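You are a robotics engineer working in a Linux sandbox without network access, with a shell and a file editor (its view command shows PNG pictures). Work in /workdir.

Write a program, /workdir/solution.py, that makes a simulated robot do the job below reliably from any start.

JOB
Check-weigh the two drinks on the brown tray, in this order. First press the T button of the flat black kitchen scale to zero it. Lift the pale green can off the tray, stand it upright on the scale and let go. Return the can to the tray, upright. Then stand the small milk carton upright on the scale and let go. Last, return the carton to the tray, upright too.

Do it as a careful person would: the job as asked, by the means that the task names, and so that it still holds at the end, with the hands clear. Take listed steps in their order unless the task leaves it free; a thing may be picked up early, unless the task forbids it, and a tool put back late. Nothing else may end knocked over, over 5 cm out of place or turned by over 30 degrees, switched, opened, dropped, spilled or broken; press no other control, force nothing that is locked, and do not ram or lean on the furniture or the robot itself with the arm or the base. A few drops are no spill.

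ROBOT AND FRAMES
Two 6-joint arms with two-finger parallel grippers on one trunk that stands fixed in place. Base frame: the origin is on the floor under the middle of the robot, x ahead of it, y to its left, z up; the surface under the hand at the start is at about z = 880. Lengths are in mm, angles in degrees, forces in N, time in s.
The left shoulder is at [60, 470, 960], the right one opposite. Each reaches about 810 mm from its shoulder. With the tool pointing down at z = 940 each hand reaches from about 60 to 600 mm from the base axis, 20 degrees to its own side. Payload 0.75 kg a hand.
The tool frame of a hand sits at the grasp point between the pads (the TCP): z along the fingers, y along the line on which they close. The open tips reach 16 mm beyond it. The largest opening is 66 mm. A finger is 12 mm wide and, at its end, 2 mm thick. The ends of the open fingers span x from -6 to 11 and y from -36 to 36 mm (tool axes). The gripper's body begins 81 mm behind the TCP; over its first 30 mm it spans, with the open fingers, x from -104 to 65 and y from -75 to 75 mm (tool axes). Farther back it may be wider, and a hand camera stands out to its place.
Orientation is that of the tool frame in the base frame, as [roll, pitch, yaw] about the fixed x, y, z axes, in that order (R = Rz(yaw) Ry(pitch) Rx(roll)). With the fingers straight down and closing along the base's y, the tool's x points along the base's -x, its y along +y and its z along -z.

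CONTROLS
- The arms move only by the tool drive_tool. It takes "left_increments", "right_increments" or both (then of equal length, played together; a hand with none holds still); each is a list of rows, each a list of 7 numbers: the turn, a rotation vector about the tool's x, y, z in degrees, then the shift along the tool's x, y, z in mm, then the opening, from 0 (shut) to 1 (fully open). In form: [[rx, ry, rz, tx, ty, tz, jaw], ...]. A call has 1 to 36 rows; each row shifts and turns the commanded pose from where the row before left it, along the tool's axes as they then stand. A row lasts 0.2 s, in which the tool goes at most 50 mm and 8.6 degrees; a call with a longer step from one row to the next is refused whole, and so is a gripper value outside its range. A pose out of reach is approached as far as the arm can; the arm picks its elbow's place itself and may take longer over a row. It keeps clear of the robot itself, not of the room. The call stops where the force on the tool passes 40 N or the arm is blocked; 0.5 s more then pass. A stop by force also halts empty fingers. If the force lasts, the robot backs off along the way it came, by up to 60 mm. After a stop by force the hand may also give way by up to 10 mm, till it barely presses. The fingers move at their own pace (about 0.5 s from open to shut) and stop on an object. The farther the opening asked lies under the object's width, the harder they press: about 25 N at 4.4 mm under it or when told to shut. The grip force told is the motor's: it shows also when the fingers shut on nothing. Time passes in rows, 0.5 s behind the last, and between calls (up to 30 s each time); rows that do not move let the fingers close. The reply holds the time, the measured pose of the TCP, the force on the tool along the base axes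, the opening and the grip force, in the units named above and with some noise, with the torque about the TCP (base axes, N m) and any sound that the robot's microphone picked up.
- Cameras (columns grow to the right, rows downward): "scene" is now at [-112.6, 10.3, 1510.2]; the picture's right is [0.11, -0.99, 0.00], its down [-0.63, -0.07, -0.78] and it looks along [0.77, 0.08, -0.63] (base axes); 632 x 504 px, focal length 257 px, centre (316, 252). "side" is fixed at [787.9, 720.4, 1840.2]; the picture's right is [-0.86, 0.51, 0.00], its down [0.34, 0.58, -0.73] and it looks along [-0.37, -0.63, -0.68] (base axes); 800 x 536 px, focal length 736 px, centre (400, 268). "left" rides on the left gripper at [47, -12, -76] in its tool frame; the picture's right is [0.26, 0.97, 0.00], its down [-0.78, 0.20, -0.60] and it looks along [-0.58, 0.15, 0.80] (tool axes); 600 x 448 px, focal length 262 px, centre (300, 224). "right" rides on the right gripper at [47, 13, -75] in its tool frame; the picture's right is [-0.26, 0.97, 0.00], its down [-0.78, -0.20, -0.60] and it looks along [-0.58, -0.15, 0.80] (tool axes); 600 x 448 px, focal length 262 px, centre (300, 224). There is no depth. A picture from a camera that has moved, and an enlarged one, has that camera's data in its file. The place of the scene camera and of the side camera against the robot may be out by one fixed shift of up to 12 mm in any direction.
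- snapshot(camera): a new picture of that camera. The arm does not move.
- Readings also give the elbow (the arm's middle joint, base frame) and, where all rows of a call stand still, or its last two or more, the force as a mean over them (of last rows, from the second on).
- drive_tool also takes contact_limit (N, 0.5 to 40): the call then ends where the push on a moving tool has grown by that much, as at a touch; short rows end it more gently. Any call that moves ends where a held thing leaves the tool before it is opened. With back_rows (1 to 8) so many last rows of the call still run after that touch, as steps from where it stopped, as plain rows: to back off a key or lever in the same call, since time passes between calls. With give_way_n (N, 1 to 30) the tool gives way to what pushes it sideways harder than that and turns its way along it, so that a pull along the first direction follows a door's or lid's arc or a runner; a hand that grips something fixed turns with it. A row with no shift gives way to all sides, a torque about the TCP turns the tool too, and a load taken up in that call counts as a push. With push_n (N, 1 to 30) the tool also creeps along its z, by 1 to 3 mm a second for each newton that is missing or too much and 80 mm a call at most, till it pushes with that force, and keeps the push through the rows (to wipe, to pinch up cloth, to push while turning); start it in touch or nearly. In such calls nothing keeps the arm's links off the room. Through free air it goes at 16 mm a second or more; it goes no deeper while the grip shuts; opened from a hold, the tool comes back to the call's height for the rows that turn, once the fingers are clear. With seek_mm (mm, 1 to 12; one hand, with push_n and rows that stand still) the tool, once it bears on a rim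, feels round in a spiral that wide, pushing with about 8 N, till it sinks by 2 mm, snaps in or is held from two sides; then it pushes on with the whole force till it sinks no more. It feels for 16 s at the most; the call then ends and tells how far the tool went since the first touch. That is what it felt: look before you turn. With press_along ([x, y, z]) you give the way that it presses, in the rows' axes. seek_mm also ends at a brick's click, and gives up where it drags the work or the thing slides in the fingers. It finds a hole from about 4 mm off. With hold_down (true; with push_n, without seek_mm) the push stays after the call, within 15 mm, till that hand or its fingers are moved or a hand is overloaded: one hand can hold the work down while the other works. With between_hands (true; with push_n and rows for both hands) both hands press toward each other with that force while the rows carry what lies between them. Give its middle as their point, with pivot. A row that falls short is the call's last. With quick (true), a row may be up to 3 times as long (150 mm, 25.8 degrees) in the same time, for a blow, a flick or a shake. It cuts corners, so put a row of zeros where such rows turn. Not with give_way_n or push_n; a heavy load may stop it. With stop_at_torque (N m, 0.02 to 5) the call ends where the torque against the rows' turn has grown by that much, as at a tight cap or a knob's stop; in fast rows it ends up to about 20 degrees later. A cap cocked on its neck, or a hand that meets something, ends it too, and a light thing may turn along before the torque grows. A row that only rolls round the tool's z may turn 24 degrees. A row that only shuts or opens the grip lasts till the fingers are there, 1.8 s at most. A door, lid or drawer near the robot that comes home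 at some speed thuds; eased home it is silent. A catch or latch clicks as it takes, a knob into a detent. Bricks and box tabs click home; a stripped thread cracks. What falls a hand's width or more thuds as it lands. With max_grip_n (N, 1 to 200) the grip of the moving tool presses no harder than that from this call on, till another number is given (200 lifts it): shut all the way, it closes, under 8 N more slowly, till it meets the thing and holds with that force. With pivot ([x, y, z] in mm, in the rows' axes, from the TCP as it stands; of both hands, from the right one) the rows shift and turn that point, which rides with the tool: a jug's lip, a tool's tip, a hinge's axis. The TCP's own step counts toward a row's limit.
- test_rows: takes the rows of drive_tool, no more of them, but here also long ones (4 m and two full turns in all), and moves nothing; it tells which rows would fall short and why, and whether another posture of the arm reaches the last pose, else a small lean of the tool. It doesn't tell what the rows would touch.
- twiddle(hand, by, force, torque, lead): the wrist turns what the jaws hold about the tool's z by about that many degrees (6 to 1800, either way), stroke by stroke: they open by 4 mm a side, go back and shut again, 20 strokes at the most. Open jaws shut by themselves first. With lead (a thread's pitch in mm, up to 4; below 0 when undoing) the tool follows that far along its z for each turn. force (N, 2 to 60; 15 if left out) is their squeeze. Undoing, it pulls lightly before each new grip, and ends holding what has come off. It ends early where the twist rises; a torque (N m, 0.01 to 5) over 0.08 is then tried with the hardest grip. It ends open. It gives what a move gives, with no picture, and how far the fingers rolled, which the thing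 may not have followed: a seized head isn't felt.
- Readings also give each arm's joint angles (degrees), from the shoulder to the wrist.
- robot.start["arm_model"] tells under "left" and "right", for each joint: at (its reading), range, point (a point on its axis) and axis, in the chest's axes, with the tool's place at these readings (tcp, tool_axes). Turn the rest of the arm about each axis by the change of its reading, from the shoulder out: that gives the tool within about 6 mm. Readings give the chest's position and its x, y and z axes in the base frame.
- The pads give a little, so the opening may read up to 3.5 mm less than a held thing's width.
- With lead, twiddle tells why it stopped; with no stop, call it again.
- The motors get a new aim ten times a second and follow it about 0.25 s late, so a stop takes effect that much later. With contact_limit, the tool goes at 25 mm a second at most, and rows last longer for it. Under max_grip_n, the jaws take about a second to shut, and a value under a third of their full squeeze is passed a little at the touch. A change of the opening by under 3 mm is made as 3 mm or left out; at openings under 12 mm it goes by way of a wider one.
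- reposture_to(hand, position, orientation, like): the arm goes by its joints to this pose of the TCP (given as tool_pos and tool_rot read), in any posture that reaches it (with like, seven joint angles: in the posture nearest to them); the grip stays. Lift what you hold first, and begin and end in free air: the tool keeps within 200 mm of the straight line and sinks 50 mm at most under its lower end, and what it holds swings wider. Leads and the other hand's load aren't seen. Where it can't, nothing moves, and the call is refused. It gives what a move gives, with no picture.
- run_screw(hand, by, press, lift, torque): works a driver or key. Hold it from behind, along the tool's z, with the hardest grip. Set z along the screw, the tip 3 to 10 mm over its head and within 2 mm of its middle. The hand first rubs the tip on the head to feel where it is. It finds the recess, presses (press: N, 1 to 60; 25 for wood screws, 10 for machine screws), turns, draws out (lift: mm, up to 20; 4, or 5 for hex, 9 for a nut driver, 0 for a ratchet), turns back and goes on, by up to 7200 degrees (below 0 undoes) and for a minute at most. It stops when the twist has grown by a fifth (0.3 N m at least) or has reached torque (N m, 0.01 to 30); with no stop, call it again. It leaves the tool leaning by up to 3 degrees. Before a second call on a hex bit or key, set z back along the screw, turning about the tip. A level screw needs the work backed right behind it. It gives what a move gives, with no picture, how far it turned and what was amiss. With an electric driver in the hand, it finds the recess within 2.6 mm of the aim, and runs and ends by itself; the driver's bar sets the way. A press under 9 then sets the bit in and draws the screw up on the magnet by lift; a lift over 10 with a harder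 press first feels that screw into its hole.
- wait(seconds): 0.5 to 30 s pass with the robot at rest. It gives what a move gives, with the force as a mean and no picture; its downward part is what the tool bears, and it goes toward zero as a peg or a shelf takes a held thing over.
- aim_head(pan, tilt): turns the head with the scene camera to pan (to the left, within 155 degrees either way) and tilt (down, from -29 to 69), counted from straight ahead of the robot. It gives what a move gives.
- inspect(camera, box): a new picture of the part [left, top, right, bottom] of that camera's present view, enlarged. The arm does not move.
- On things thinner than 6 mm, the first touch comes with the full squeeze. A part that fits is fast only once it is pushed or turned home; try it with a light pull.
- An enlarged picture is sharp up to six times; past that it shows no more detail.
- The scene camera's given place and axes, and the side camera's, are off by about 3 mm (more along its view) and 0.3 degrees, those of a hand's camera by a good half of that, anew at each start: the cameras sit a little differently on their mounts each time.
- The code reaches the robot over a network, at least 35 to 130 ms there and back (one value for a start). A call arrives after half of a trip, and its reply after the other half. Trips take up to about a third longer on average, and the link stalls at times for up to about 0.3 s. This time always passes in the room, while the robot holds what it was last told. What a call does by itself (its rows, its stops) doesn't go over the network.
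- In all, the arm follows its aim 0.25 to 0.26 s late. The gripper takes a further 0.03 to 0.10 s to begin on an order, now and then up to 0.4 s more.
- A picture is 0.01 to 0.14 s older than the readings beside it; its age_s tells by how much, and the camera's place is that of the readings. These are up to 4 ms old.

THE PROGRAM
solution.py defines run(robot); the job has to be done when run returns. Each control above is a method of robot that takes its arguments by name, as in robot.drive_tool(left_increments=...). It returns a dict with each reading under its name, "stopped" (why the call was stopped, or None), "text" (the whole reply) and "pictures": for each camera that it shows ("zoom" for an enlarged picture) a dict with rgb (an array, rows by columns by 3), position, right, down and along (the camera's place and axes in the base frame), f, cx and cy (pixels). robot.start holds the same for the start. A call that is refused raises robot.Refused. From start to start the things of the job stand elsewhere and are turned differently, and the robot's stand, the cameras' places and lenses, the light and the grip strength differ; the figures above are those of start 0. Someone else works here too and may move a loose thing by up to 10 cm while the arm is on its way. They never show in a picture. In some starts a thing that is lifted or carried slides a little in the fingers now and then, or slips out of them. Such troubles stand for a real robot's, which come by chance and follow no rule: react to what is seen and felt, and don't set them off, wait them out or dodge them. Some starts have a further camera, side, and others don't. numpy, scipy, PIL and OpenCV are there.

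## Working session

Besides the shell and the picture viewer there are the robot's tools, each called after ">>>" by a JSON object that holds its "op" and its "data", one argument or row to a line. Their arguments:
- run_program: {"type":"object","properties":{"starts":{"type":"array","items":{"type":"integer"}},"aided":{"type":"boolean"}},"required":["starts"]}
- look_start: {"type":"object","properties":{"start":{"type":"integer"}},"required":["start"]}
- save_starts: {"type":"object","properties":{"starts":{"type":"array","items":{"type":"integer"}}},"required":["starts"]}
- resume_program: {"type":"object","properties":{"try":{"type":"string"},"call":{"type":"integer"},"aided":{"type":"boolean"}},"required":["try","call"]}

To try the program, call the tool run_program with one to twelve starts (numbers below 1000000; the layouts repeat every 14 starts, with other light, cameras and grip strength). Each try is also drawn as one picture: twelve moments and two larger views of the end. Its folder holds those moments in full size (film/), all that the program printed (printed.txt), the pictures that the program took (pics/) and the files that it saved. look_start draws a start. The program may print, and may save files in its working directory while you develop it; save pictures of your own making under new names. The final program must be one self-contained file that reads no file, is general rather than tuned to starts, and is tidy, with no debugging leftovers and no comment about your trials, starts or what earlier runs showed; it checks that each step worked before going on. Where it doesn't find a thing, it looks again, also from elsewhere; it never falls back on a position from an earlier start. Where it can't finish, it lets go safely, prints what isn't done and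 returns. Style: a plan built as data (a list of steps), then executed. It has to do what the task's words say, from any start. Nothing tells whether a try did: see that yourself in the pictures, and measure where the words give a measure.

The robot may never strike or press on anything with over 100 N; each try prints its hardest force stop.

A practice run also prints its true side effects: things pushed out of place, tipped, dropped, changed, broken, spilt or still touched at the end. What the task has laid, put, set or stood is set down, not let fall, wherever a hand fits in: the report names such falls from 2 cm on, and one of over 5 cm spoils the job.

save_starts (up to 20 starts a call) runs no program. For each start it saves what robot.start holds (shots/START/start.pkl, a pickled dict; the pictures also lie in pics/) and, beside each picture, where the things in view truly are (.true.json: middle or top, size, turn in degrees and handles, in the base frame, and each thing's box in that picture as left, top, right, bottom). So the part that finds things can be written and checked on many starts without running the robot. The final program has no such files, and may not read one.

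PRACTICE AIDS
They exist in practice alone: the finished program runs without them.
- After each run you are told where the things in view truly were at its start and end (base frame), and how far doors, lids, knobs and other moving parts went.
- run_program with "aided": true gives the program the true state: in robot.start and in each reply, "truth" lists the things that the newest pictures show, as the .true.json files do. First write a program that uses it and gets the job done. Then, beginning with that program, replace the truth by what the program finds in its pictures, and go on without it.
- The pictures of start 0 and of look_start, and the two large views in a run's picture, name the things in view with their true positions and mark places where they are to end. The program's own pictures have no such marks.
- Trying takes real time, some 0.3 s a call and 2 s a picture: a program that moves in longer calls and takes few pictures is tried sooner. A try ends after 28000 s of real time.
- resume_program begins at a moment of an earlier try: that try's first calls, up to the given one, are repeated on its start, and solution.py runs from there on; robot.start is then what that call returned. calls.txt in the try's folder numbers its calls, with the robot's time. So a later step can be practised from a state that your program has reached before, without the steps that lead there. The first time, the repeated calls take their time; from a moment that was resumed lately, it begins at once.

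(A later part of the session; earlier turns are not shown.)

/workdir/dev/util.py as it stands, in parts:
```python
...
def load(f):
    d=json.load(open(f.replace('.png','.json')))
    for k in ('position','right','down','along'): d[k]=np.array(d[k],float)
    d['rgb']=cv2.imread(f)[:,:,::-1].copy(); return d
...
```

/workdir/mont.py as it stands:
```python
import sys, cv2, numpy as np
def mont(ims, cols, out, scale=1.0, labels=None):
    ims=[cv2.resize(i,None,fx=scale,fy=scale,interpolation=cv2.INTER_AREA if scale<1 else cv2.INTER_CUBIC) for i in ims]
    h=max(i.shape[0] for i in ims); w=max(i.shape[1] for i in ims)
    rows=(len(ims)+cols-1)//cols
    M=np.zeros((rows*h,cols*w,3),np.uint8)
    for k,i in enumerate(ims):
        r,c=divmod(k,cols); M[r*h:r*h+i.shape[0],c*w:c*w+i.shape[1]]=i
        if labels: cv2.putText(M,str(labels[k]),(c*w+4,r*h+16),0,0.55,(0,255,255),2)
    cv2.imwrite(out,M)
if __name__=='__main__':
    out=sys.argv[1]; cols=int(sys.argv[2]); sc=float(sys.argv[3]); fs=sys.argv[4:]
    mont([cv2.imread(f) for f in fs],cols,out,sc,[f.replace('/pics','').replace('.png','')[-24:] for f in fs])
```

```bash
cd /workdir && ls && ls src dev runs && wc -l src/*.py && cat src/00_head.py src/10_motion.py
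```

```text
dev
dump.py
mont.py
pics
runs
shots
solution.py
src
start0
v
dev:
base.py
e1.py
e2.py
e3.py
e4.py
e5.py
e6.py
kin.py
lib.py
link.py
t1.py
t10.py
t2.py
t3.py
t4.py
t5.py
t6.py
t7.py
t8.py
t9.py
util.py

runs:
002_start0
003_start0
004_start0
005_start0
005_start1
006_start0
007_start0
008_start0

src:
00_head.py
10_motion.py
20_shapes.py
30_vision.py
40_plan.py
   68 src/00_head.py
  129 src/10_motion.py
  125 src/20_shapes.py
  164 src/30_vision.py
  175 src/40_plan.py
  661 total
"""Check-weigh a can and a milk carton from a tray on a kitchen scale.

Lengths are in mm and angles in degrees, in the robot's base frame unless said otherwise.
"""
import itertools
import math
from collections import namedtuple

import cv2
import numpy as np
from scipy.spatial.transform import Rotation

UP = np.array([0.0, 0.0, 1.0])


class Trouble(Exception):
    """A step cannot be finished."""


# ---------------------------------------------------------------- geometry

Pose = namedtuple("Pose", "p R")


def unit(v):
    return v / np.linalg.norm(v, axis=-1, keepdims=True)


def turn(vector):
    """Rotation matrix of a rotation vector in degrees."""
    return cv2.Rodrigues(np.radians(np.asarray(vector, float)))[0]


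def turn_of(R):
    """Rotation vector, in degrees, of a rotation matrix."""
    return Rotation.from_matrix(R).as_rotvec(degrees=True)


def wrap(angle, period=360.0):
    return (angle + period / 2) % period - period / 2


def heading(v):
    return math.degrees(math.atan2(v[1], v[0]))


def level(azimuth):
    return np.array([math.cos(math.radians(azimuth)), math.sin(math.radians(azimuth)), 0.0])


def pointing(azimuth, tilt):
    """Tool axes with the fingers closing level, leaning by tilt from straight down toward azimuth."""
    z = level(azimuth) * math.sin(math.radians(tilt)) - UP * math.cos(math.radians(tilt))
    y = level(azimuth + 90)
    return np.column_stack([np.cross(y, z), y, z])


def shifted(pose, by):
    return Pose(pose.p + by, pose.R)


def between(a, b, step, degrees):
    """Evenly spaced poses after a, up to and with b."""
    rotation = turn_of(b.R @ a.R.T)
    n = max(1, math.ceil(np.linalg.norm(b.p - a.p) / step), math.ceil(np.linalg.norm(rotation) / degrees))
    return [Pose(a.p + (b.p - a.p) * k / n, turn(rotation * k / n) @ a.R) for k in range(1, n + 1)]


# ---------------------------------------------------------------- the arms

JOINTS = [0, 1, 3, 4, 5, 6]         # of the seven that are told, these move
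FULL_OPENING = 66.0


class Chain:
    """Kinematics of one arm, from the model that the robot tells."""

    def __init__(self, start, hand):
        model = start["arm_model"][hand]
        chest, axes = np.array(start["chest position"]), np.array(start["chest axes"])
        self.at = np.array(model["at"])[JOINTS]
        self.range = np.array(model["range"])[JOINTS]
        self.points = chest + np.array(model["point"])[JOINTS] @ axes
        self.axes = unit(np.array(model["axis"])[JOINTS] @ axes)
        self.tool = Pose(chest + np.array(model["tcp"]) @ axes,
                         Rotation.from_matrix((np.array(model["tool_axes"]) @ axes).T).as_matrix())
        self.shoulder, elbow, wrist = self.points[[1, 2, 4]]
        self.upper, self.fore = np.linalg.norm(elbow - self.shoulder), np.linalg.norm(wrist - elbow)
        self.hand = np.linalg.norm(self.tool.p - wrist)
        self.rest = self._arm_angles(wrist)
        self.waist_sense = np.sign(self.axes[0, 2])

    def _arm_angles(self, wrist):
        """Heading, lean of the upper arm and bend of the elbow that bring the wrist there."""
        v = wrist - self.shoulder
        d = np.linalg.norm(v)
        inner = math.acos(np.clip((self.upper ** 2 + d * d - self.fore ** 2) / (2 * self.upper * d), -1, 1))
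        bend = math.acos(np.clip((d * d - self.upper ** 2 - self.fore ** 2) / (2 * self.upper * self.fore), -1, 1))
        return np.array([heading(v), math.degrees(math.acos(v[2] / d) - inner), math.degrees(bend)])

    def arm_joints(self, pose):
        """The three joints that place the wrist."""
        change = wrap(self._arm_angles(pose.p - pose.R[:, 2] * self.hand) - self.rest)
        return self.at[:3] + change * [self.waist_sense, 1, 1]

    def carry(self, joints):
        """The rigid motion (shift, rotation) that these first joints give to the rest of the arm."""
        p, R = np.zeros(3), np.eye(3)
        for point, axis, change in zip(self.points, self.axes, joints - self.at[:len(joints)]):
            step = turn(axis * change)
            p, R = p + R @ (point - step @ point), R @ step
        return Pose(p, R)

    def wrist_bend(self, pose):
        """Angle between the forearm and the tool; the wrist is singular at zero."""
        forearm = self.carry(self.arm_joints(pose)).R @ unit(self.points[4] - self.points[2])
        return math.degrees(math.acos(np.clip(forearm @ pose.R[:, 2], -1, 1)))

    def stretch(self, pose):
        return np.linalg.norm(pose.p - pose.R[:, 2] * self.hand - self.shoulder)

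    def offset(self, pose, joints, change):
        """The pose after the first three joints have turned on by change."""
        a, b = self.carry(joints), self.carry(joints + change)
        R = b.R @ a.R.T
        return Pose(b.p + R @ (pose.p - a.p), R @ pose.R)


class Arm:
    """Moves one hand. The joints stick, so each is commanded ahead by the lag it has shown in that direction."""

    def __init__(self, link, hand):
        self.link, self.hand = link, hand
        self.chain = Chain(link.reading, hand)
        self.command = self.pose
        self.jaw = 1.0
        self.learnt = np.zeros((3, 2))          # correction of the lag: joint by direction (falling, rising)
        self.wrist_error = np.zeros(3)

    @property
    def pose(self):
        reading = self.link.reading
        return Pose(np.array(reading[self.hand + "_tool_pos"]),
                    Rotation.from_euler("xyz", reading[self.hand + "_tool_rot"], degrees=True).as_matrix())

    @property
    def width(self):
        return self.link.reading[self.hand + "_gripper_width"]

    def lags(self, pose):
        """Lag of each arm joint in both directions; the shoulder's grows with the weight it holds out."""
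        out = np.linalg.norm((pose.p - pose.R[:, 2] * self.chain.hand - self.chain.shoulder)[:2])
        lift = np.interp(out, [150, 410, 540], [0.7, 1.5, 2.4])
        return np.array([[-0.15, 0.15], [-lift, 0.4], [-0.35, 0.35]]) + self.learnt

    def drive(self, commands, **options):
        """Play these commanded poses, a row each; returns why the call was stopped, or None."""
        rows, poses, last = [], [], self.command
        for command in commands:
            for pose in between(last, command, 46, 8):
                rows.append([*turn_of(last.R.T @ pose.R), *(last.R.T @ (pose.p - last.p)), self.jaw])
                poses.append(pose)
                last = pose
        for first in range(0, len(rows), 36):
            batch = [[float(v) for v in row] for row in rows[first:first + 36]]
            stopped = self.link.call("drive_tool", **{self.hand + "_increments": batch}, **options)["stopped"]
            self.command = poses[first + len(batch) - 1]
            if stopped:
                self.command = self.pose
                return stopped
        return None

    def follow(self, waypoints, step=25.0, degrees=5.0, **options):
        """Go through the waypoints on straight lines; returns why the move was stopped, or None."""
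        path = [self.pose]
        for waypoint in waypoints:
            path += between(path[-1], waypoint, step, degrees)
        joints = [self.chain.arm_joints(pose) for pose in path]
        sense, turned_at, commands = np.zeros(3), joints[0].copy(), []
        for pose, q in zip(path[1:], joints[1:]):
            moved = np.abs(q - turned_at) > 0.04
            sense[moved], turned_at[moved] = np.sign(q - turned_at)[moved], q[moved]
            lags = self.lags(pose)
            lead = lags.mean(1) + sense * (lags[:, 1] - lags[:, 0]) / 2
            commands.append(self._wrist_ahead(self.chain.offset(pose, q, lead)))
        slack = self._wrist_ahead(self.chain.offset(path[-1], joints[-1], lags.mean(1)))
        stopped = self.drive(commands + [commands[-1]] * 2 + [slack], **options)
        if not stopped:
            short = np.clip(joints[-1] - self.chain.arm_joints(self.pose), -0.6, 0.6)
            for joint in np.flatnonzero(sense):
                self.learnt[joint, int(sense[joint] > 0)] += 0.8 * short[joint]
        return stopped

    def _wrist_ahead(self, pose):
        return pose
```

```bash
cd /workdir && cat src/20_shapes.py src/30_vision.py
```

```text
# ---------------------------------------------------------------- shapes
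# Each shape has its origin in the middle of its foot. edges(eye) gives the points of the edges that an eye
# at that place (in the shape's own frame) sees, with their directions and weights.

Edges = namedtuple("Edges", "points ways weights")


def line(a, b, weight=1.0, pitch=3.0):
    a, b = np.asarray(a, float), np.asarray(b, float)
    n = max(2, round(np.linalg.norm(b - a) / pitch))
    points = a + (b - a) * ((np.arange(n) + 0.5) / n)[:, None]
    return Edges(points, np.tile(unit(b - a), (n, 1)), np.full(n, weight))


def arc(centre, radius, middle=0.0, half=180.0, weight=1.0, pitch=3.0):
    n = max(2, round(radius * math.radians(2 * half) / pitch))
    a = np.radians(middle + half * ((2 * np.arange(n) + 1) / n - 1))
    points = np.asarray(centre, float) + radius * np.stack([np.cos(a), np.sin(a), 0 * a], 1)
    return Edges(points, np.stack([-np.sin(a), np.cos(a), 0 * a], 1), np.full(n, weight))


def joined(parts):
    return Edges(*(np.concatenate(column) for column in zip(*parts)))


def rounded_outline(half_x, half_y, radius, z, pitch):
    x, y = half_x - radius, half_y - radius
    parts = [line([half_x, -y, z], [half_x, y, z], pitch=pitch), line([x, half_y, z], [-x, half_y, z], pitch=pitch),
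             line([-half_x, y, z], [-half_x, -y, z], pitch=pitch), line([-x, -half_y, z], [x, -half_y, z], pitch=pitch)]
    for sx, sy in itertools.product((1, -1), repeat=2):
        parts.append(arc([sx * x, sy * y, z], radius, heading([sx, sy]), 45, pitch=pitch))
    return joined(parts)


def box_corners(half_x, half_y, low, high):
    return np.array(list(itertools.product((-half_x, half_x), (-half_y, half_y), (low, high))), float)


class Can:
    name = "can"
    radius, height = 33.0, 122.0
    symmetry = 0
    hull = np.concatenate([arc([0, 0, z], r, pitch=12).points for r, z in ((26, 0), (33, 12), (33, 105), (27.6, 122))])

    @staticmethod
    def edges(eye):
        facing, away = heading(eye), math.hypot(eye[0], eye[1])
        half = math.degrees(math.acos(min(1.0, 33 / max(away, 1.0))))
        parts = [arc([0, 0, 121.3], 27.3, facing, 180 if eye[2] > 122 else half, 1.0)]
        if half > 20:
            parts += [arc([0, 0, 113], 29.1, facing, half, 2.0), arc([0, 0, 104.4], 33, facing, half - 5, 0.7),
                      arc([0, 0, 16.2], 33, facing, half - 5, 0.7)]
            for side in (level(facing - half), level(facing + half)):
                parts.append(line(33 * side + 14 * UP, 33 * side + 103 * UP))
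        return joined(parts)


class Carton:
    """At no turn its fin runs along y."""
    name = "carton"
    radius, height = 40.0, 98.0
    symmetry = 180
    half, eaves, ridge = 28.2, 66.3, 89.4
    hull = np.concatenate([box_corners(half, half, 0, eaves), box_corners(1, half, ridge, height)])

    @classmethod
    def edges(cls, eye):
        a, e, r, h = cls.half, cls.eaves, cls.ridge, cls.height
        wall = {s: s * eye[0] > a + 3 for s in (1, -1)}
        gable = {s: s * eye[1] > a + 3 for s in (1, -1)}
        roof = {s: (s * eye[0] - a) * (r - e) + (eye[2] - e) * a > 0 for s in (1, -1)}
        parts = [line([0, -a, h - 0.3], [0, a, h - 0.3])]
        for s in (1, -1):
            parts.append(line([0, s * a, r], [0, s * a, h]))
            if wall[s]:
                parts.append(line([s * a, -a, 0], [s * a, a, 0], 0.6))
            if wall[s] or roof[s]:
                parts.append(line([s * a, -a, e], [s * a, a, e]))
            if roof[s] and s * eye[0] > 20:
                parts.append(line([s, -a, r], [s, a, r], 0.5))
            if gable[s]:
                parts += [line([-a, s * a, 0], [a, s * a, 0], 0.6), line([-a, s * a, e], [a, s * a, e], 0.6)]
            for t in (1, -1):
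                if wall[s] or gable[t]:
                    parts.append(line([s * a, t * a, 0], [s * a, t * a, e], 0.4 if wall[s] and gable[t] else 1.0))
                if gable[t] or roof[s] and (s * eye[0] > -10 or t * eye[1] > 0):
                    parts.append(line([s * a, t * a, e], [s, t * a, r]))
        return joined(parts)


class Scale:
    """Its display lies at the -y end, with the T button beside it."""
    name = "scale"
    half_x, half_y, height = 85.0, 110.0, 18.0
    symmetry = 360
    button, display = np.array([55.0, -86.0, 21.0]), np.array([0.0, -86.5, 18.3])
    hull = box_corners(half_x - 6, half_y - 6, 10, height)

    @classmethod
    def edges(cls, eye):
        rim = rounded_outline(cls.half_x, cls.half_y, 20, cls.height - 0.5, 6)
        near = np.sum(np.cross(rim.ways, UP) * (eye - rim.points), 1) > 0
        rim.points[near, 2] = 12.0
        corners = [cls.display + [x * 30.5, y * 12.2, 0] for x, y in ((1, 1), (-1, 1), (-1, -1), (1, -1))]
        display = [line(a, b, pitch=4) for a, b in zip(corners, corners[1:] + corners[:1])]
        return joined([rim, *display, arc(cls.button, 9, weight=0.5)])


class Tray:
    name = "tray"
    half_x, half_y, height, floor = 175.0, 125.0, 20.0, 4.0
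    symmetry = 180
    hull = box_corners(half_x - 8, half_y - 8, floor, height)

    @classmethod
    def edges(cls, eye):
        return rounded_outline(cls.half_x, cls.half_y, 25, cls.height - 1, 8)


def finger_outline(side, width):
    """Root, tip, tip and root corner of one finger as its hand's camera sees it, in the tool frame."""
    corners = np.array([[19.9, 24.4, -40.0], [8.3, 0.0, 17.0], [-2.6, 0.7, 19.0], [-23.9, 6.5, -40.0]])
    return (corners + [0, width / 2, 0]) * [1, side, 1]


# ---------------------------------------------------------------- pictures

Fit = namedtuple("Fit", "pose score seen")


class View:
    """A picture with its camera. Parts of it that are known to be hidden count for nothing."""

    def __init__(self, picture, shift=0.0):
        self.rgb = np.ascontiguousarray(picture["rgb"][..., :3])
        self.eye = np.asarray(picture["position"], float) + shift
        self.axes = np.array([picture["right"], picture["down"], picture["along"]], float)
        self.f, self.centre = picture["f"], np.array([picture["cx"], picture["cy"]])
        self.free = np.ones(self.rgb.shape[:2], np.float32)
        self._fields = {}

    def project(self, points):
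        v = (points - self.eye) @ self.axes.T
        return self.centre + self.f * v[..., :2] / np.maximum(v[..., 2:], 1.0)

    def mm_per_pixel(self, point):
        return max((point - self.eye) @ self.axes[2], 20.0) / self.f

    def outline(self, points, grow=0):
        """Mask of the convex hull of these points."""
        mask = np.zeros(self.free.shape, np.uint8)
        hull = cv2.convexHull(np.clip(self.project(points) - 0.5, -9000, 9000).round().astype(np.int32))
        cv2.fillConvexPoly(mask, hull, 1)
        if grow:
            cv2.polylines(mask, [hull], True, 1, 2 * int(grow))
        return mask > 0

    def hide(self, points, grow=4):
        self.free[self.outline(points, grow)] = 0

    @staticmethod
    def sample(image, pixels):
        flat = pixels.reshape(-1, 2).astype(np.float32) - 0.5
        rows = np.pad(flat, ((0, -len(flat) % 1024), (0, 0))).reshape(-1, 1024, 2)
        values = cv2.remap(image, rows, None, cv2.INTER_LINEAR, borderValue=0)
        return values.reshape(-1, *image.shape[2:])[:len(flat)].reshape(*pixels.shape[:-1], *image.shape[2:])

    def field(self, blur):
        """Direction of the edge at each pixel, as a doubled angle; its length is near 1 at any clear edge."""
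        blur = 2 ** (round(2 * math.log2(max(blur, 0.7))) / 2)
        if blur not in self._fields:
            if not self._fields:
                image = cv2.GaussianBlur(np.log(self.rgb.astype(np.float32) + 25), (0, 0), 1.0)
                gx, gy = cv2.Sobel(image, -1, 1, 0, scale=1 / 8), cv2.Sobel(image, -1, 0, 1, scale=1 / 8)
                xx, yy, xy = (gx * gx).sum(2), (gy * gy).sum(2), (gx * gy).sum(2)
                size = np.sqrt(xx + yy) + 1e-6
                self._fields[0] = np.dstack([xx - yy, 2 * xy]) / (size * (size + 0.05))[..., None]
            self._fields[blur] = cv2.GaussianBlur(self._fields[0], (0, 0), blur) * math.hypot(1, blur / 1.6)
        return self._fields[blur]

    def normals(self, points, ways):
        """Where these edge points appear, and the direction across each edge."""
        pixels = self.project(points)
        along = self.project(points + 0.1 * ways) - pixels + 1e-9
        return pixels, unit(along[..., ::-1] * [1, -1])

    def agreement(self, pixels, normals, blur):
        nx, ny = normals[..., 0], normals[..., 1]
        field = self.sample(self.field(blur), pixels)
        return np.tanh(field[..., 0] * (nx * nx - ny * ny) + field[..., 1] * 2 * nx * ny) * self.sample(self.free, pixels)


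def placed(edges_of, pose, view):
    edges = edges_of(pose.R.T @ (view.eye - pose.p))
    return Edges(edges.points @ pose.R.T + pose.p, edges.ways @ pose.R.T, edges.weights)


def hull_of(shape, pose):
    return shape.hull @ pose.R.T + pose.p


def grid(*axes):
    """All points of a lattice; each axis is given as (half extent, step)."""
    return np.array(list(itertools.product(*(np.arange(-(h // s) * s, h + 1e-6, s) for h, s in axes))))


def shift_scores(view, edges_of, pose, shifts, blur_mm, most=160):
    """How well the edges agree with the picture for each shift of the pose."""
    edges = placed(edges_of, pose, view)
    every = max(1, round(len(edges.points) / most))
    points, ways, weights = (column[::every] for column in edges)
    normals = view.normals(points, ways)[1]
    pixels = view.project((points + shifts[:, None]).astype(np.float32))
    agreement = view.agreement(pixels, normals, blur_mm / view.mm_per_pixel(pose.p))
    return agreement @ weights / np.maximum(view.sample(view.free, pixels) @ weights, 0.35 * weights.sum())


def refine(view, edges_of, pose, slack, reach_mm=5.0):
    """Pull the edges onto the picture's. Slack is how far the pose may be out: three shifts and three turns."""
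    first, slack = pose, np.maximum(slack, 1e-3)
    scale = view.mm_per_pixel(placed(edges_of, pose, view).points.mean(0))
    for reach in np.geomspace(max(reach_mm / scale, 3.0), 2.5, 8):
        edges = placed(edges_of, pose, view)
        pivot = edges.points.mean(0)
        pixels, normals = view.normals(edges.points, edges.ways)
        offsets = np.linspace(-reach, reach, 25)
        across = view.agreement(pixels[:, None] + offsets[:, None] * normals[:, None], normals[:, None], reach / 5)
        across = np.maximum(across, 0) * (1 - 0.5 * (offsets / reach) ** 2)
        best = across.argmax(1)
        strength, miss = across.max(1), offsets[best]
        moves = [np.tile(axis, (len(pixels), 1)) for axis in np.eye(3)]
        moves += [np.cross(np.radians(axis), edges.points - pivot) for axis in np.eye(3)]
        slopes = np.stack([np.sum((view.project(edges.points + 0.1 * m) - pixels) * normals, 1) * 10 for m in moves], 1)
        drift = np.r_[pivot - (first.p + first.R @ pose.R.T @ (pivot - pose.p)), turn_of(pose.R @ first.R.T)]
        step = np.zeros(6)
        for _ in range(4):
            weights = edges.weights * strength ** 2 / (1 + ((miss - slopes @ step) / (0.3 * reach)) ** 2) ** 2
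            weights = weights / (1 + reach / 3)
            step = np.linalg.solve(slopes.T @ (slopes * weights[:, None]) + np.diag(slack ** -2.0),
                                   slopes.T @ (weights * miss) - drift / slack ** 2)
        R = turn(step[3:])
        pose = Pose(pivot + step[:3] + R @ (pose.p - pivot), R @ pose.R)
    return judged(view, edges_of, pose)


def judged(view, edges_of, pose):
    """The pose with the agreement of its edges, and the share of them that is in view."""
    edges = placed(edges_of, pose, view)
    pixels, normals = view.normals(edges.points, edges.ways)
    seen = view.sample(view.free, pixels) @ edges.weights
    blur = max(1.0, 0.4 / view.mm_per_pixel(edges.points.mean(0)))
    return Fit(pose, view.agreement(pixels, normals, blur) @ edges.weights / max(seen, 1e-6), seen / edges.weights.sum())


def search(view, edges_of, guesses, shifts, slack, blur_mm, tries=4):
    """Best fit near any of the guessed poses, shifted by any of the shifts."""
    scores = np.array([shift_scores(view, edges_of, guess, shifts, blur_mm) for guess in guesses])
    fits = []
    for _ in range(tries):
        which, where = np.unravel_index(scores.argmax(), scores.shape)
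        fits.append(refine(view, edges_of, shifted(guesses[which], shifts[where]), slack, 2.5 * blur_mm))
        scores[:, np.linalg.norm(shifts - shifts[where], axis=1) < 4 * blur_mm] = -1
    return max(fits, key=lambda fit: fit.score * min(1.0, fit.seen / 0.35))


def finger_edges(width):
    def edges(_):
        outlines = [finger_outline(side, width) for side in (1, -1)]
        return joined([line(a, b, pitch=pitch) for outline in outlines
                       for a, b, pitch in zip(outline, outline[1:], (2.0, 0.7, 2.0))])
    return edges


def mount_error(picture, tool, width):
    """Where the hand's camera truly sits against the fingers: a shift in the tool frame, and its score."""
    fit = search(View(picture), finger_edges(width), [tool], grid((5, 1), (5, 1), (6, 1.5)) @ tool.R.T,
                 [5, 5, 5, 0, 0, 0], 0.6, tries=2)
    return tool.R.T @ (tool.p - fit.pose.p), fit.score


def hand_view(picture, tool, width, mount):
    view = View(picture, tool.R @ mount)
    for side in (1, -1):
        outline = finger_outline(side, width)
        roots = outline[[0, 3]] + 0.25 * (outline[[0, 3]] - outline[[1, 2]])
        view.hide(np.concatenate([outline, roots, roots + [0, 40 * side, 0]]) @ tool.R.T + tool.p)
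    return view
```

```bash
cd /workdir && cat src/40_plan.py; cat dev/link.py dev/lib.py dev/util.py dev/e6.py
```

```text
# ---------------------------------------------------------------- grips and paths

LONGEST_STRETCH = 594.0     # shoulder to wrist, with the elbow still a little bent
CARRY_LIFT = 17.0           # a carried drink's foot over the tray's rim
LEAST_GAP = 14.0            # between a hand, or what it holds, and the other drink

# Points on the outside of the open hand and the wrist, in the tool frame.
HAND = np.concatenate([
    [[x, s * y, z] for s in (1, -1) for x, y, z in ((9, 36, 17), (-4, 36, 17), (15, 46, -12), (-14, 40, -12),
                                                     (21, 58, -42), (-25, 46, -42), (26, 68, -62))],
    list(itertools.product((-40, 0, 38), (-75, -38, 0, 38, 75), (-81, -111))),
    list(itertools.product((62,), (-22, 22), (-66, -92))),
    list(itertools.product((-35, 35), (-35, 35), (-145, -185, -230)))]).astype(float)

Grip = namedtuple("Grip", "hand azimuth tilt")
Spot = namedtuple("Spot", "p azimuth")              # where a drink's foot is, and which way the hand then points
Leg = namedtuple("Leg", "grip route cost")          # one pick, carry and set-down


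def grasp_pose(shape, foot, azimuth, tilt):
    """The can is as wide as the open fingertips, so it is taken deep in the jaws, where they stand wider."""
    R = pointing(azimuth, tilt)
    if shape is Can:
        return Pose(foot + 100 * UP + 24 * R[:, 2], R)
    return Pose(foot + 51 * UP - R @ [2, 0, 14], R)


def hover_pose(shape, foot, azimuth, tilt):
    """Straight over the grasp, with the fingertips and the hand's camera above the drink."""
    grasp = grasp_pose(shape, foot, azimuth, tilt)
    tips, camera = (grasp.p[2] + grasp.R[2] @ point for point in ([9, 0, 17], [47, 0, -75]))
    top = foot[2] + shape.height
    return shifted(grasp, max(top + (-2 if shape is Can else 7) - tips, top + 12 - camera) * UP)


def look_pose(shape, foot, azimuth, tilt):
    """Farther back, where the hand's camera has the drink well in view and the hand clears both drinks."""
    R = pointing(azimuth, tilt)
    p = foot + (shape.height + 8) * UP - 100 * R[:, 2]
    lowest = p[2] + (HAND @ R[2]).min()
    return Pose(p + max(0.0, foot[2] + Can.height + 16 - lowest) * UP, R)


def gap(points, shape, pose):
    """Distance from the nearest of these points to a drink, taken as an upright column."""
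    hull = hull_of(shape, pose)
    middle = (hull.min(0) + hull.max(0)) / 2
    radius = np.linalg.norm((hull - middle)[:, :2], axis=1).max()
    beside = np.linalg.norm((points - middle)[..., :2], axis=-1) - radius
    return np.hypot(np.maximum(beside, 0), np.maximum(points[..., 2] - hull[:, 2].max(), 0)).min()


def inside(shape, pose, point):
    """How far a point lies inside the outline of the tray or the scale; below zero outside."""
    local = (point - pose.p) @ pose.R
    return np.minimum(shape.half_x - np.abs(local[..., 0]), shape.half_y - np.abs(local[..., 1]))


class Planner:
    """Chooses the hand, the grip and a low route round the other drink."""

    def __init__(self, chains, places, shape):
        self.chains, self.places, self.shape = chains, places, shape
        self.other = Carton if shape is Can else Can
        self.tray, self.scale = places[Tray], places[Scale]
        self.carry_height = self.tray.p[2] + Tray.height + CARRY_LIFT

    def radial(self, hand, point):
        return heading(point - self.chains[hand].shoulder)

    def pose_cost(self, hand, pose, load=None):
        """Infinite for a pose out of reach or too near something; otherwise higher the less room there is."""
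        chain = self.chains[hand]
        stretch = chain.stretch(pose)
        if stretch > LONGEST_STRETCH or chain.arm_joints(pose)[1] > chain.range[1, 1] - 4:
            return math.inf
        points = HAND @ pose.R.T + pose.p
        room = gap(points, self.other, self.places[self.other])
        if load is not None:
            room = min(room, gap(load, self.other, self.places[self.other]) - self.shape.radius)
        bend = chain.wrist_bend(pose)
        if room < LEAST_GAP or bend < 9 or points[:, 2].min() < self.tray.p[2] + Tray.height + 9:
            return math.inf
        return max(0, 40 - room) + 1.5 * max(0, 24 - bend) + 0.6 * max(0, stretch - 575)

    def spot_cost(self, hand, spot, tilt):
        """Cost of taking or leaving the drink at a spot."""
        worst = 0.0
        for pose_at in (hover_pose, grasp_pose, look_pose):
            worst = max(worst, self.pose_cost(hand, pose_at(self.shape, *spot, tilt)))
            if worst == math.inf:
                break
        return worst + 0.25 * abs(wrap(spot.azimuth - self.radial(hand, spot.p)))

    def azimuths(self, hand, point, turned=None):
        """Ways that the hand may point at a drink; a carton that stands so turned is taken across its walls."""
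        radial = self.radial(hand, point)
        if turned is None or self.shape is Can:
            return [radial + off for off in (0, -12, 12, -24, 24, -38, 38)]
        offs = wrap(turned + np.arange(4) * 90 - radial)
        return [radial + off for off in offs if abs(off) < 65]

    def scale_points(self):
        """Points on the scale's plate clear of its display and button, each with a cost."""
        for x, y in itertools.product((0, -14, 14, -28, 28), (8, -8, 24, -24, 40)):
            yield self.scale.p + self.scale.R @ [x, y, Scale.height], 0.02 * (x * x + (y - 5) ** 2)

    def tray_points(self, wanted):
        """Free points on the tray's floor, each with a cost that grows with its distance from the wanted one."""
        local = [(wanted - self.tray.p) @ self.tray.R + [x, y, 0] for x, y in ((0, 0), *grid((15, 15), (15, 15)))]
        for x, y, _ in local + [(x, y, 0) for x, y in grid((120, 30), (66, 22))]:
            point = self.tray.p + self.tray.R @ [x, y, Tray.floor]
            room = gap(point, self.other, self.places[self.other]) - self.shape.radius
            if inside(Tray, self.tray, point) >= 54 and room > 30:
                yield point, 0.3 * np.linalg.norm((point - wanted)[:2])

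    def ends(self, hand, tilt, points, turned=None):
        """The best few spots among these points, as (cost, spot)."""
        found = []
        for point, cost in sorted(points, key=lambda pair: pair[1]):
            if len(found) >= 4 and cost > found[3][0]:
                break
            if np.linalg.norm(point - self.chains[hand].shoulder) < LONGEST_STRETCH + 220 * math.sin(math.radians(tilt)):
                spots = [Spot(point, azimuth) for azimuth in self.azimuths(hand, point, turned)]
                found += [(cost + self.spot_cost(hand, spot, tilt), spot) for spot in spots]
                found = sorted((pair for pair in found if pair[0] < math.inf), key=lambda pair: pair[0])
        return found[:4]

    def along(self, hand, start, vias, end):
        """Spots at carrying height from start to end; the hand's angle to the arm changes evenly."""
        corners = np.array([[*p[:2], self.carry_height] for p in (start.p, *vias, end.p)])
        lengths = np.r_[0, np.cumsum(np.linalg.norm(np.diff(corners, axis=0), axis=1) + 1e-6)]
        marks = np.unique(np.r_[lengths, np.arange(0, lengths[-1], 25)])
        offs = [wrap(spot.azimuth - self.radial(hand, spot.p)) for spot in (start, end)]
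        points = np.stack([np.interp(marks, lengths, column) for column in corners.T], 1)
        return [Spot(p, self.radial(hand, p) + np.interp(mark, lengths[[0, -1]], offs)) for p, mark in zip(points, marks)]

    def route(self, grip, start, end):
        """The best route between two spots, as (cost, spots)."""
        other = self.places[self.other].p
        detours = [[other + radius * level(angle)] for radius in (105, 135, 170) for angle in range(0, 360, 30)]
        best = (math.inf, None)
        for vias in [[]] + detours:
            spots = self.along(grip.hand, start, vias, end)
            feet = np.array([spot.p for spot in spots])
            cost = 0.1 * np.linalg.norm(np.diff(feet, axis=0), axis=1).sum()
            astray = -np.maximum(inside(Tray, self.tray, feet), inside(Scale, self.scale, feet)).min()
            cost += 0.3 * max(0, astray)
            worst = 0.0
            for spot in spots:
                if cost + worst >= best[0]:
                    break
                worst = max(worst, self.pose_cost(grip.hand, grasp_pose(self.shape, *spot, grip.tilt), spot.p))
            if cost + worst < best[0]:
                best = (cost + worst, spots + [end])
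        return best

    def leg(self, pose, points, hands=("left", "right")):
        """The best single carry of the drink from its pose to one of the points, or None."""
        options = []
        for hand, tilt in itertools.product(hands, (40, 48, 55, 62, 68) + ((74,) if self.shape is Can else ())):
            starts = self.ends(hand, tilt, [(pose.p, 0.0)], heading(pose.R[:, 0]))
            ends = self.ends(hand, tilt, points) if starts else []
            options += [(a + b + 0.6 * abs(tilt - 48), Grip(hand, start.azimuth, tilt), start, end)
                        for (a, start), (b, end) in itertools.product(starts, ends)]
        legs = []
        for cost, grip, start, end in sorted(options, key=lambda option: option[0])[:40]:
            more, route = self.route(grip, start, end)
            if route:
                legs.append(Leg(grip, route, cost + more))
            if len(legs) == 4:
                break
        return min(legs, key=lambda leg: leg.cost, default=None)


import pickle
np.set_printoptions(precision=1, suppress=True, linewidth=200)
class Link:
    def __init__(s,robot): s.robot=robot; s.reading=robot.start; s.truth={}; s.note(robot.start); s.seen=set(l.split(':')[0] for l in robot.start['text'].split('\n'))
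    def note(s,r):
        for t in r.get('truth') or []: s.truth[t['name']]=t
    def call(s,name,**kw):
        r=getattr(s.robot,name)(**kw); s.note(r)
        if 'left_tool_pos' in r:
            s.reading=r
            for l in r['text'].split('\n'):
                if l.split(':')[0] not in s.seen and 'joints allow' not in l and 'mean force' not in l: print('   !!',l)
        return r
    def snap(s,c): return s.call('snapshot',camera=c)['pictures'][c]
    def zoom(s,c,P,half):
        v=View(s.robot.start['pictures'][c]); u=v.project(np.array(P,float)); H,W=v.rgb.shape[:2]; h=half/v.mm_per_pixel(np.array(P,float))
        return s.call('inspect',camera=c,box=[int(max(0,u[0]-h*1.25)),int(max(0,u[1]-h)),int(min(W,u[0]+h*1.25)),int(min(H,u[1]+h))])['pictures']['zoom']
def jaws(A,j,n=4,**kw):
    A.jaw=j; A.drive([A.command]*n,**kw); return A.width, A.link.reading[A.hand+'_finger_force']
def see(A,mount,shape,guess,r=15):
    v=hand_view(A.link.snap(A.hand),A.pose,A.width,mount)
    return search(v,shape.edges,[guess],grid((r,3),(r,3),(r,3)),[20,20,20,4,4,4 if shape.symmetry else 0],1.5)
def tp(t): return Pose(np.array([*t['centre'][:2],t['foot_top_z'][0]]),turn([0,0,t['yaw']]))
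from util import *
import time
exec(''.join(open(f).read() for f in sorted(glob.glob('/workdir/src/[0-4]*.py'))))
def tool_of(r,h): return Pose(np.array(r[h+'_tool_pos']),Rotation.from_euler('xyz',r[h+'_tool_rot'],degrees=True).as_matrix())
def show(view,items,s=1.0,crop=None):
    im=view.rgb[:,:,::-1].copy(); im[view.free==0]=im[view.free==0]//2+np.array([60,0,0],np.uint8)
    im=cv2.resize(im,None,fx=s,fy=s,interpolation=cv2.INTER_CUBIC)
    for e,p in items: dots(im,view.project(placed(e,p,view).points),s=s,r=0.8)
    return im
def truth(d,n):
    T={}
    for f in glob.glob(f'{d}/pics/000*.true.json'):
        for t in json.load(open(f))['things']: T[t['name']]=t
    return T
def tpose(t): return Pose(np.array([*t['centre'][:2],t['foot_top_z'][0]]),turn([0,0,t['yaw']]))
import json, cv2, numpy as np, pickle, sys, math, glob, os
sys.path.insert(0,'/workdir'); sys.path.insert(0,'/workdir/dev')
from mont import mont
np.set_printoptions(precision=2, suppress=True, linewidth=200)
def load(f):
    d=json.load(open(f.replace('.png','.json')))
    for k in ('position','right','down','along'): d[k]=np.array(d[k],float)
    d['rgb']=cv2.imread(f)[:,:,::-1].copy(); return d
def proj(pic,P):
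    d=np.asarray(P,float)-pic['position']; z=d@pic['along']
    return np.stack([pic['cx']+pic['f']*(d@pic['right'])/z,pic['cy']+pic['f']*(d@pic['down'])/z],-1)
def circ(c,r,n=72):
    a=np.linspace(0,2*np.pi,n); return np.asarray(c,float)+r*np.stack([np.cos(a),np.sin(a),0*a],1)
def draw(im,uv,col=(0,255,0),s=1):
    cv2.polylines(im,[np.round((np.asarray(uv)*s-0.5)*16).astype(np.int32)],False,col,1,cv2.LINE_AA,4)
def dots(im,uv,col=(0,255,0),s=1,r=1):
    for p in np.atleast_2d(uv): cv2.circle(im,tuple(np.round((p*s-0.5)*16).astype(int)),int(r*16),col,-1,cv2.LINE_AA,4)
def run(robot):
    L=Link(robot); A=Arm(L,'left'); B=Arm(L,'right')
    mount,_=mount_error(robot.start['pictures']['left'],A.pose,66)
    B.follow([Pose(np.array([190,-340,1120.]),pointing(0,0))])
    can=Pose(tp(L.truth['empty soda can']).p,np.eye(3)); az=-20; R=pointing(az,55)
    def at(d,h): return Pose(can.p+can.R@[0,0,122]+h*UP+d*R[:,2],R)
    def look():
        nonlocal can
        f=see(A,mount,Can,can); can=f.pose
        top=can.p+can.R@[0,0,122]; rel=pointing(az,0).T@(A.pose.p-top)
        print('  score %.2f'%f.score,'tcp rel top (back,left,down)',rel,'tilt',turn_of(can.R),'true',L.truth['empty soda can']['centre'],L.truth['empty soda can']['tilt'])
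    A.follow([at(-60,25)]); look()
    for d in (28,16,4):
        A.follow([at(d,30)],step=15); look()
        for h in (12,6,0,-8):
            A.follow([at(d,h)],step=5); look()
            print('d',d,'h',h,'shut',jaws(A,0.5,7,max_grip_n=6)); 
            if h==-8: look(); L.zoom('side',can.p+[0,0,110],70)
            if A.width>62.4: print('   squeeze',jaws(A,0,5,max_grip_n=200))
            print('   open',jaws(A,1,3,max_grip_n=200))
        if A.width<65: return
        A.follow([shifted(A.pose,40*UP)],step=8)
```

View /workdir/start0/pics/000_scene.png

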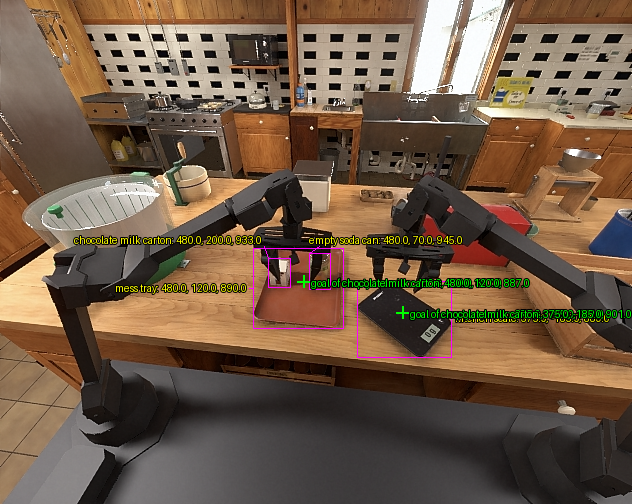

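```bash
cd /workdir && ls runs/005_start0/pics | head -40; ls runs/005_start1/pics | head; cat runs/005_start0/calls.txt | head -30; ls shots/3/pics; python3 - <<'E'
import pickle
for s in range(14):
    d=pickle.load(open(f'shots/{s}/start.pkl','rb'))
    p=d['pictures']
    print(s,d['head pan, tilt'],list(p),p['scene']['f'],p['scene']['rgb'].shape,p['scene']['position'],d['left_tool_pos'],d['right_tool_pos'])
print(d['text'])
print(d.keys())
E
```

```text
000_left.json
000_left.png
000_right.json
000_right.png
000_scene.json
000_scene.png
000_side.json
000_side.png
000_left.json
000_left.png
000_right.json
000_right.png
000_scene.json
000_scene.png
000_side.json
000_side.png
1 2.6 s drive_tool
2 5.9 s drive_tool
3 6.7 s drive_tool
4 7.5 s drive_tool
5 8.2 s drive_tool
6 8.9 s drive_tool
7 9.7 s drive_tool
8 10.7 s drive_tool
9 11.4 s drive_tool
10 12.2 s drive_tool
11 12.9 s drive_tool
12 13.8 s drive_tool
13 14.5 s drive_tool
14 15.3 s drive_tool
15 16.2 s drive_tool
16 17.0 s drive_tool
17 17.7 s drive_tool
18 18.5 s drive_tool
19 19.2 s drive_tool
20 20.0 s drive_tool
21 20.8 s drive_tool
22 21.5 s drive_tool
23 22.3 s drive_tool
24 23.1 s drive_tool
25 23.9 s drive_tool
26 24.6 s drive_tool
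27 25.5 s drive_tool
28 26.2 s drive_tool
29 27.1 s drive_tool
30 27.8 s drive_tool
000_left.json
000_left.png
000_left.true.json
000_right.json
000_right.png
000_right.true.json
000_scene.json
000_scene.png
000_scene.true.json
000_side.json
000_side.png
000_side.true.json
0 [6.2, 39.0] ['scene', 'right', 'left', 'side'] 256.7 (504, 632, 3) [-112.6   10.3 1510.2] [272.7, 99.9, 1119.5] [269.4, -108.4, 1120.9]
1 [-5.5, 52.6] ['scene', 'right', 'left', 'side'] 271.2 (504, 632, 3) [-125.5   -7.7 1489.2] [271.5, 104.2, 1120.0] [337.2, -708.1, 1084.2]
2 [7.1, 51.0] ['scene', 'right', 'left', 'side'] 292.1 (504, 632, 3) [-124.    10.3 1491.5] [275.7, 91.8, 1096.3] [331.2, -714.6, 1084.4]
3 [1.6, 47.5] ['scene', 'right', 'left', 'side'] 252.8 (504, 632, 3) [-119.7    2.5 1496.8] [281.7, 71.4, 1095.8] [305.9, -178.7, 1096.6]
4 [3.8, 42.5] ['scene', 'right', 'left', 'side'] 256.1 (504, 632, 3) [-115.1    6.  1504.5] [314.8, 163.3, 1096.7] [278.0, -84.3, 1094.8]
5 [10.5, 46.9] ['scene', 'right', 'left', 'side'] 256.9 (504, 632, 3) [-120.6   16.  1497.6] [269.9, 106.1, 1095.9] [274.0, -95.4, 1095.4]
6 [-0.9, 48.6] ['scene', 'right', 'left', 'side'] 284.0 (504, 632, 3) [-1.2080e+02 -1.4000e+00  1.4949e+03] [265.5, 117.2, 1096.4] [272.1, -102.7, 1096.1]
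7 [-7.2, 41.8] ['scene', 'right', 'left', 'side'] 290.0 (504, 632, 3) [-115.1  -11.7 1505.6] [266.6, 115.3, 1096.1] [309.6, -172.6, 1096.7]
8 [-5.1, 45.6] ['scene', 'right', 'left', 'side'] 313.5 (504, 632, 3) [-118.2   -7.8 1499.6] [295.8, 196.1, 1097.3] [284.5, -57.6, 1095.5]
9 [-15.5, 47.8] ['scene', 'right', 'left', 'side'] 254.0 (504, 632, 3) [-123.1  -23.2 1496.2] [282.3, 69.5, 1095.7] [308.3, -175.2, 1096.4]
10 [-5.0, 56.4] ['scene', 'right', 'left', 'side'] 269.9 (504, 632, 3) [-129.9   -6.7 1483.9] [310.7, 170.4, 1096.5] [283.1, -66.6, 1095.7]
11 [7.5, 55.5] ['scene', 'right', 'left', 'side'] 240.2 (504, 632, 3) [-129.3   10.3 1485.1] [314.0, 163.8, 1122.9] [270.8, -103.6, 1095.5]
12 [6.2, 42.6] ['scene', 'right', 'left', 'side'] 291.2 (504, 632, 3) [-115.5   10.  1504.4] [269.8, 106.7, 1095.7] [334.6, -710.5, 1085.4]
13 [-9.4, 44.6] ['scene', 'right', 'left', 'side'] 315.2 (504, 632, 3) [-118.1  -14.7 1501.1] [273.6, 96.7, 1095.3] [306.6, -177.7, 1127.0]
time: 0.0
left_tool_pos: [273.6, 96.7, 1095.3]
left_tool_rot: [179.2, -0.4, 179.9]
left_ft_force: [-0.4, 0.3, 0.2]
left_torque: [-0.03, -0.02, 0.02]
left_gripper_width: 66.0
left_finger_force: 0.2
left_joint angles: [60.2, 15.9, 0.0, 62.0, 0.0, 103.0, 60.1]
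left_elbow: [129.1, 348.9, 1231.9]
right_tool_pos: [306.6, -177.7, 1127.0]
right_tool_rot: [-179.5, -0.4, 180.0]
right_ft_force: [1.1, 1.1, 0.2]
right_torque: [-0.04, -0.01, 0.0]
right_gripper_width: 66.0
right_finger_force: 0.1
right_joint angles: [49.8, 6.7, 0.0, 68.7, 0.0, 105.2, 49.8]
right_elbow: [121.0, -398.1, 1251.1]
chest position: [0.0, 0.0, 960.0]
chest axes: [[1.0, -0.0002, 0.0], [0.0002, 1.0, 0.0], [0.0, 0.0, 1.0]]
head pan, tilt: [-9.4, 44.6]
dict_keys(['stopped', 'text', 'time', 'left_tool_pos', 'left_tool_rot', 'left_ft_force', 'left_torque', 'left_gripper_width', 'left_finger_force', 'left_joint angles', 'left_elbow', 'right_tool_pos', 'right_tool_rot', 'right_ft_force', 'right_torque', 'right_gripper_width', 'right_finger_force', 'right_joint angles', 'right_elbow', 'chest position', 'chest axes', 'head pan, tilt', 'pictures', 'arm_model'])
```

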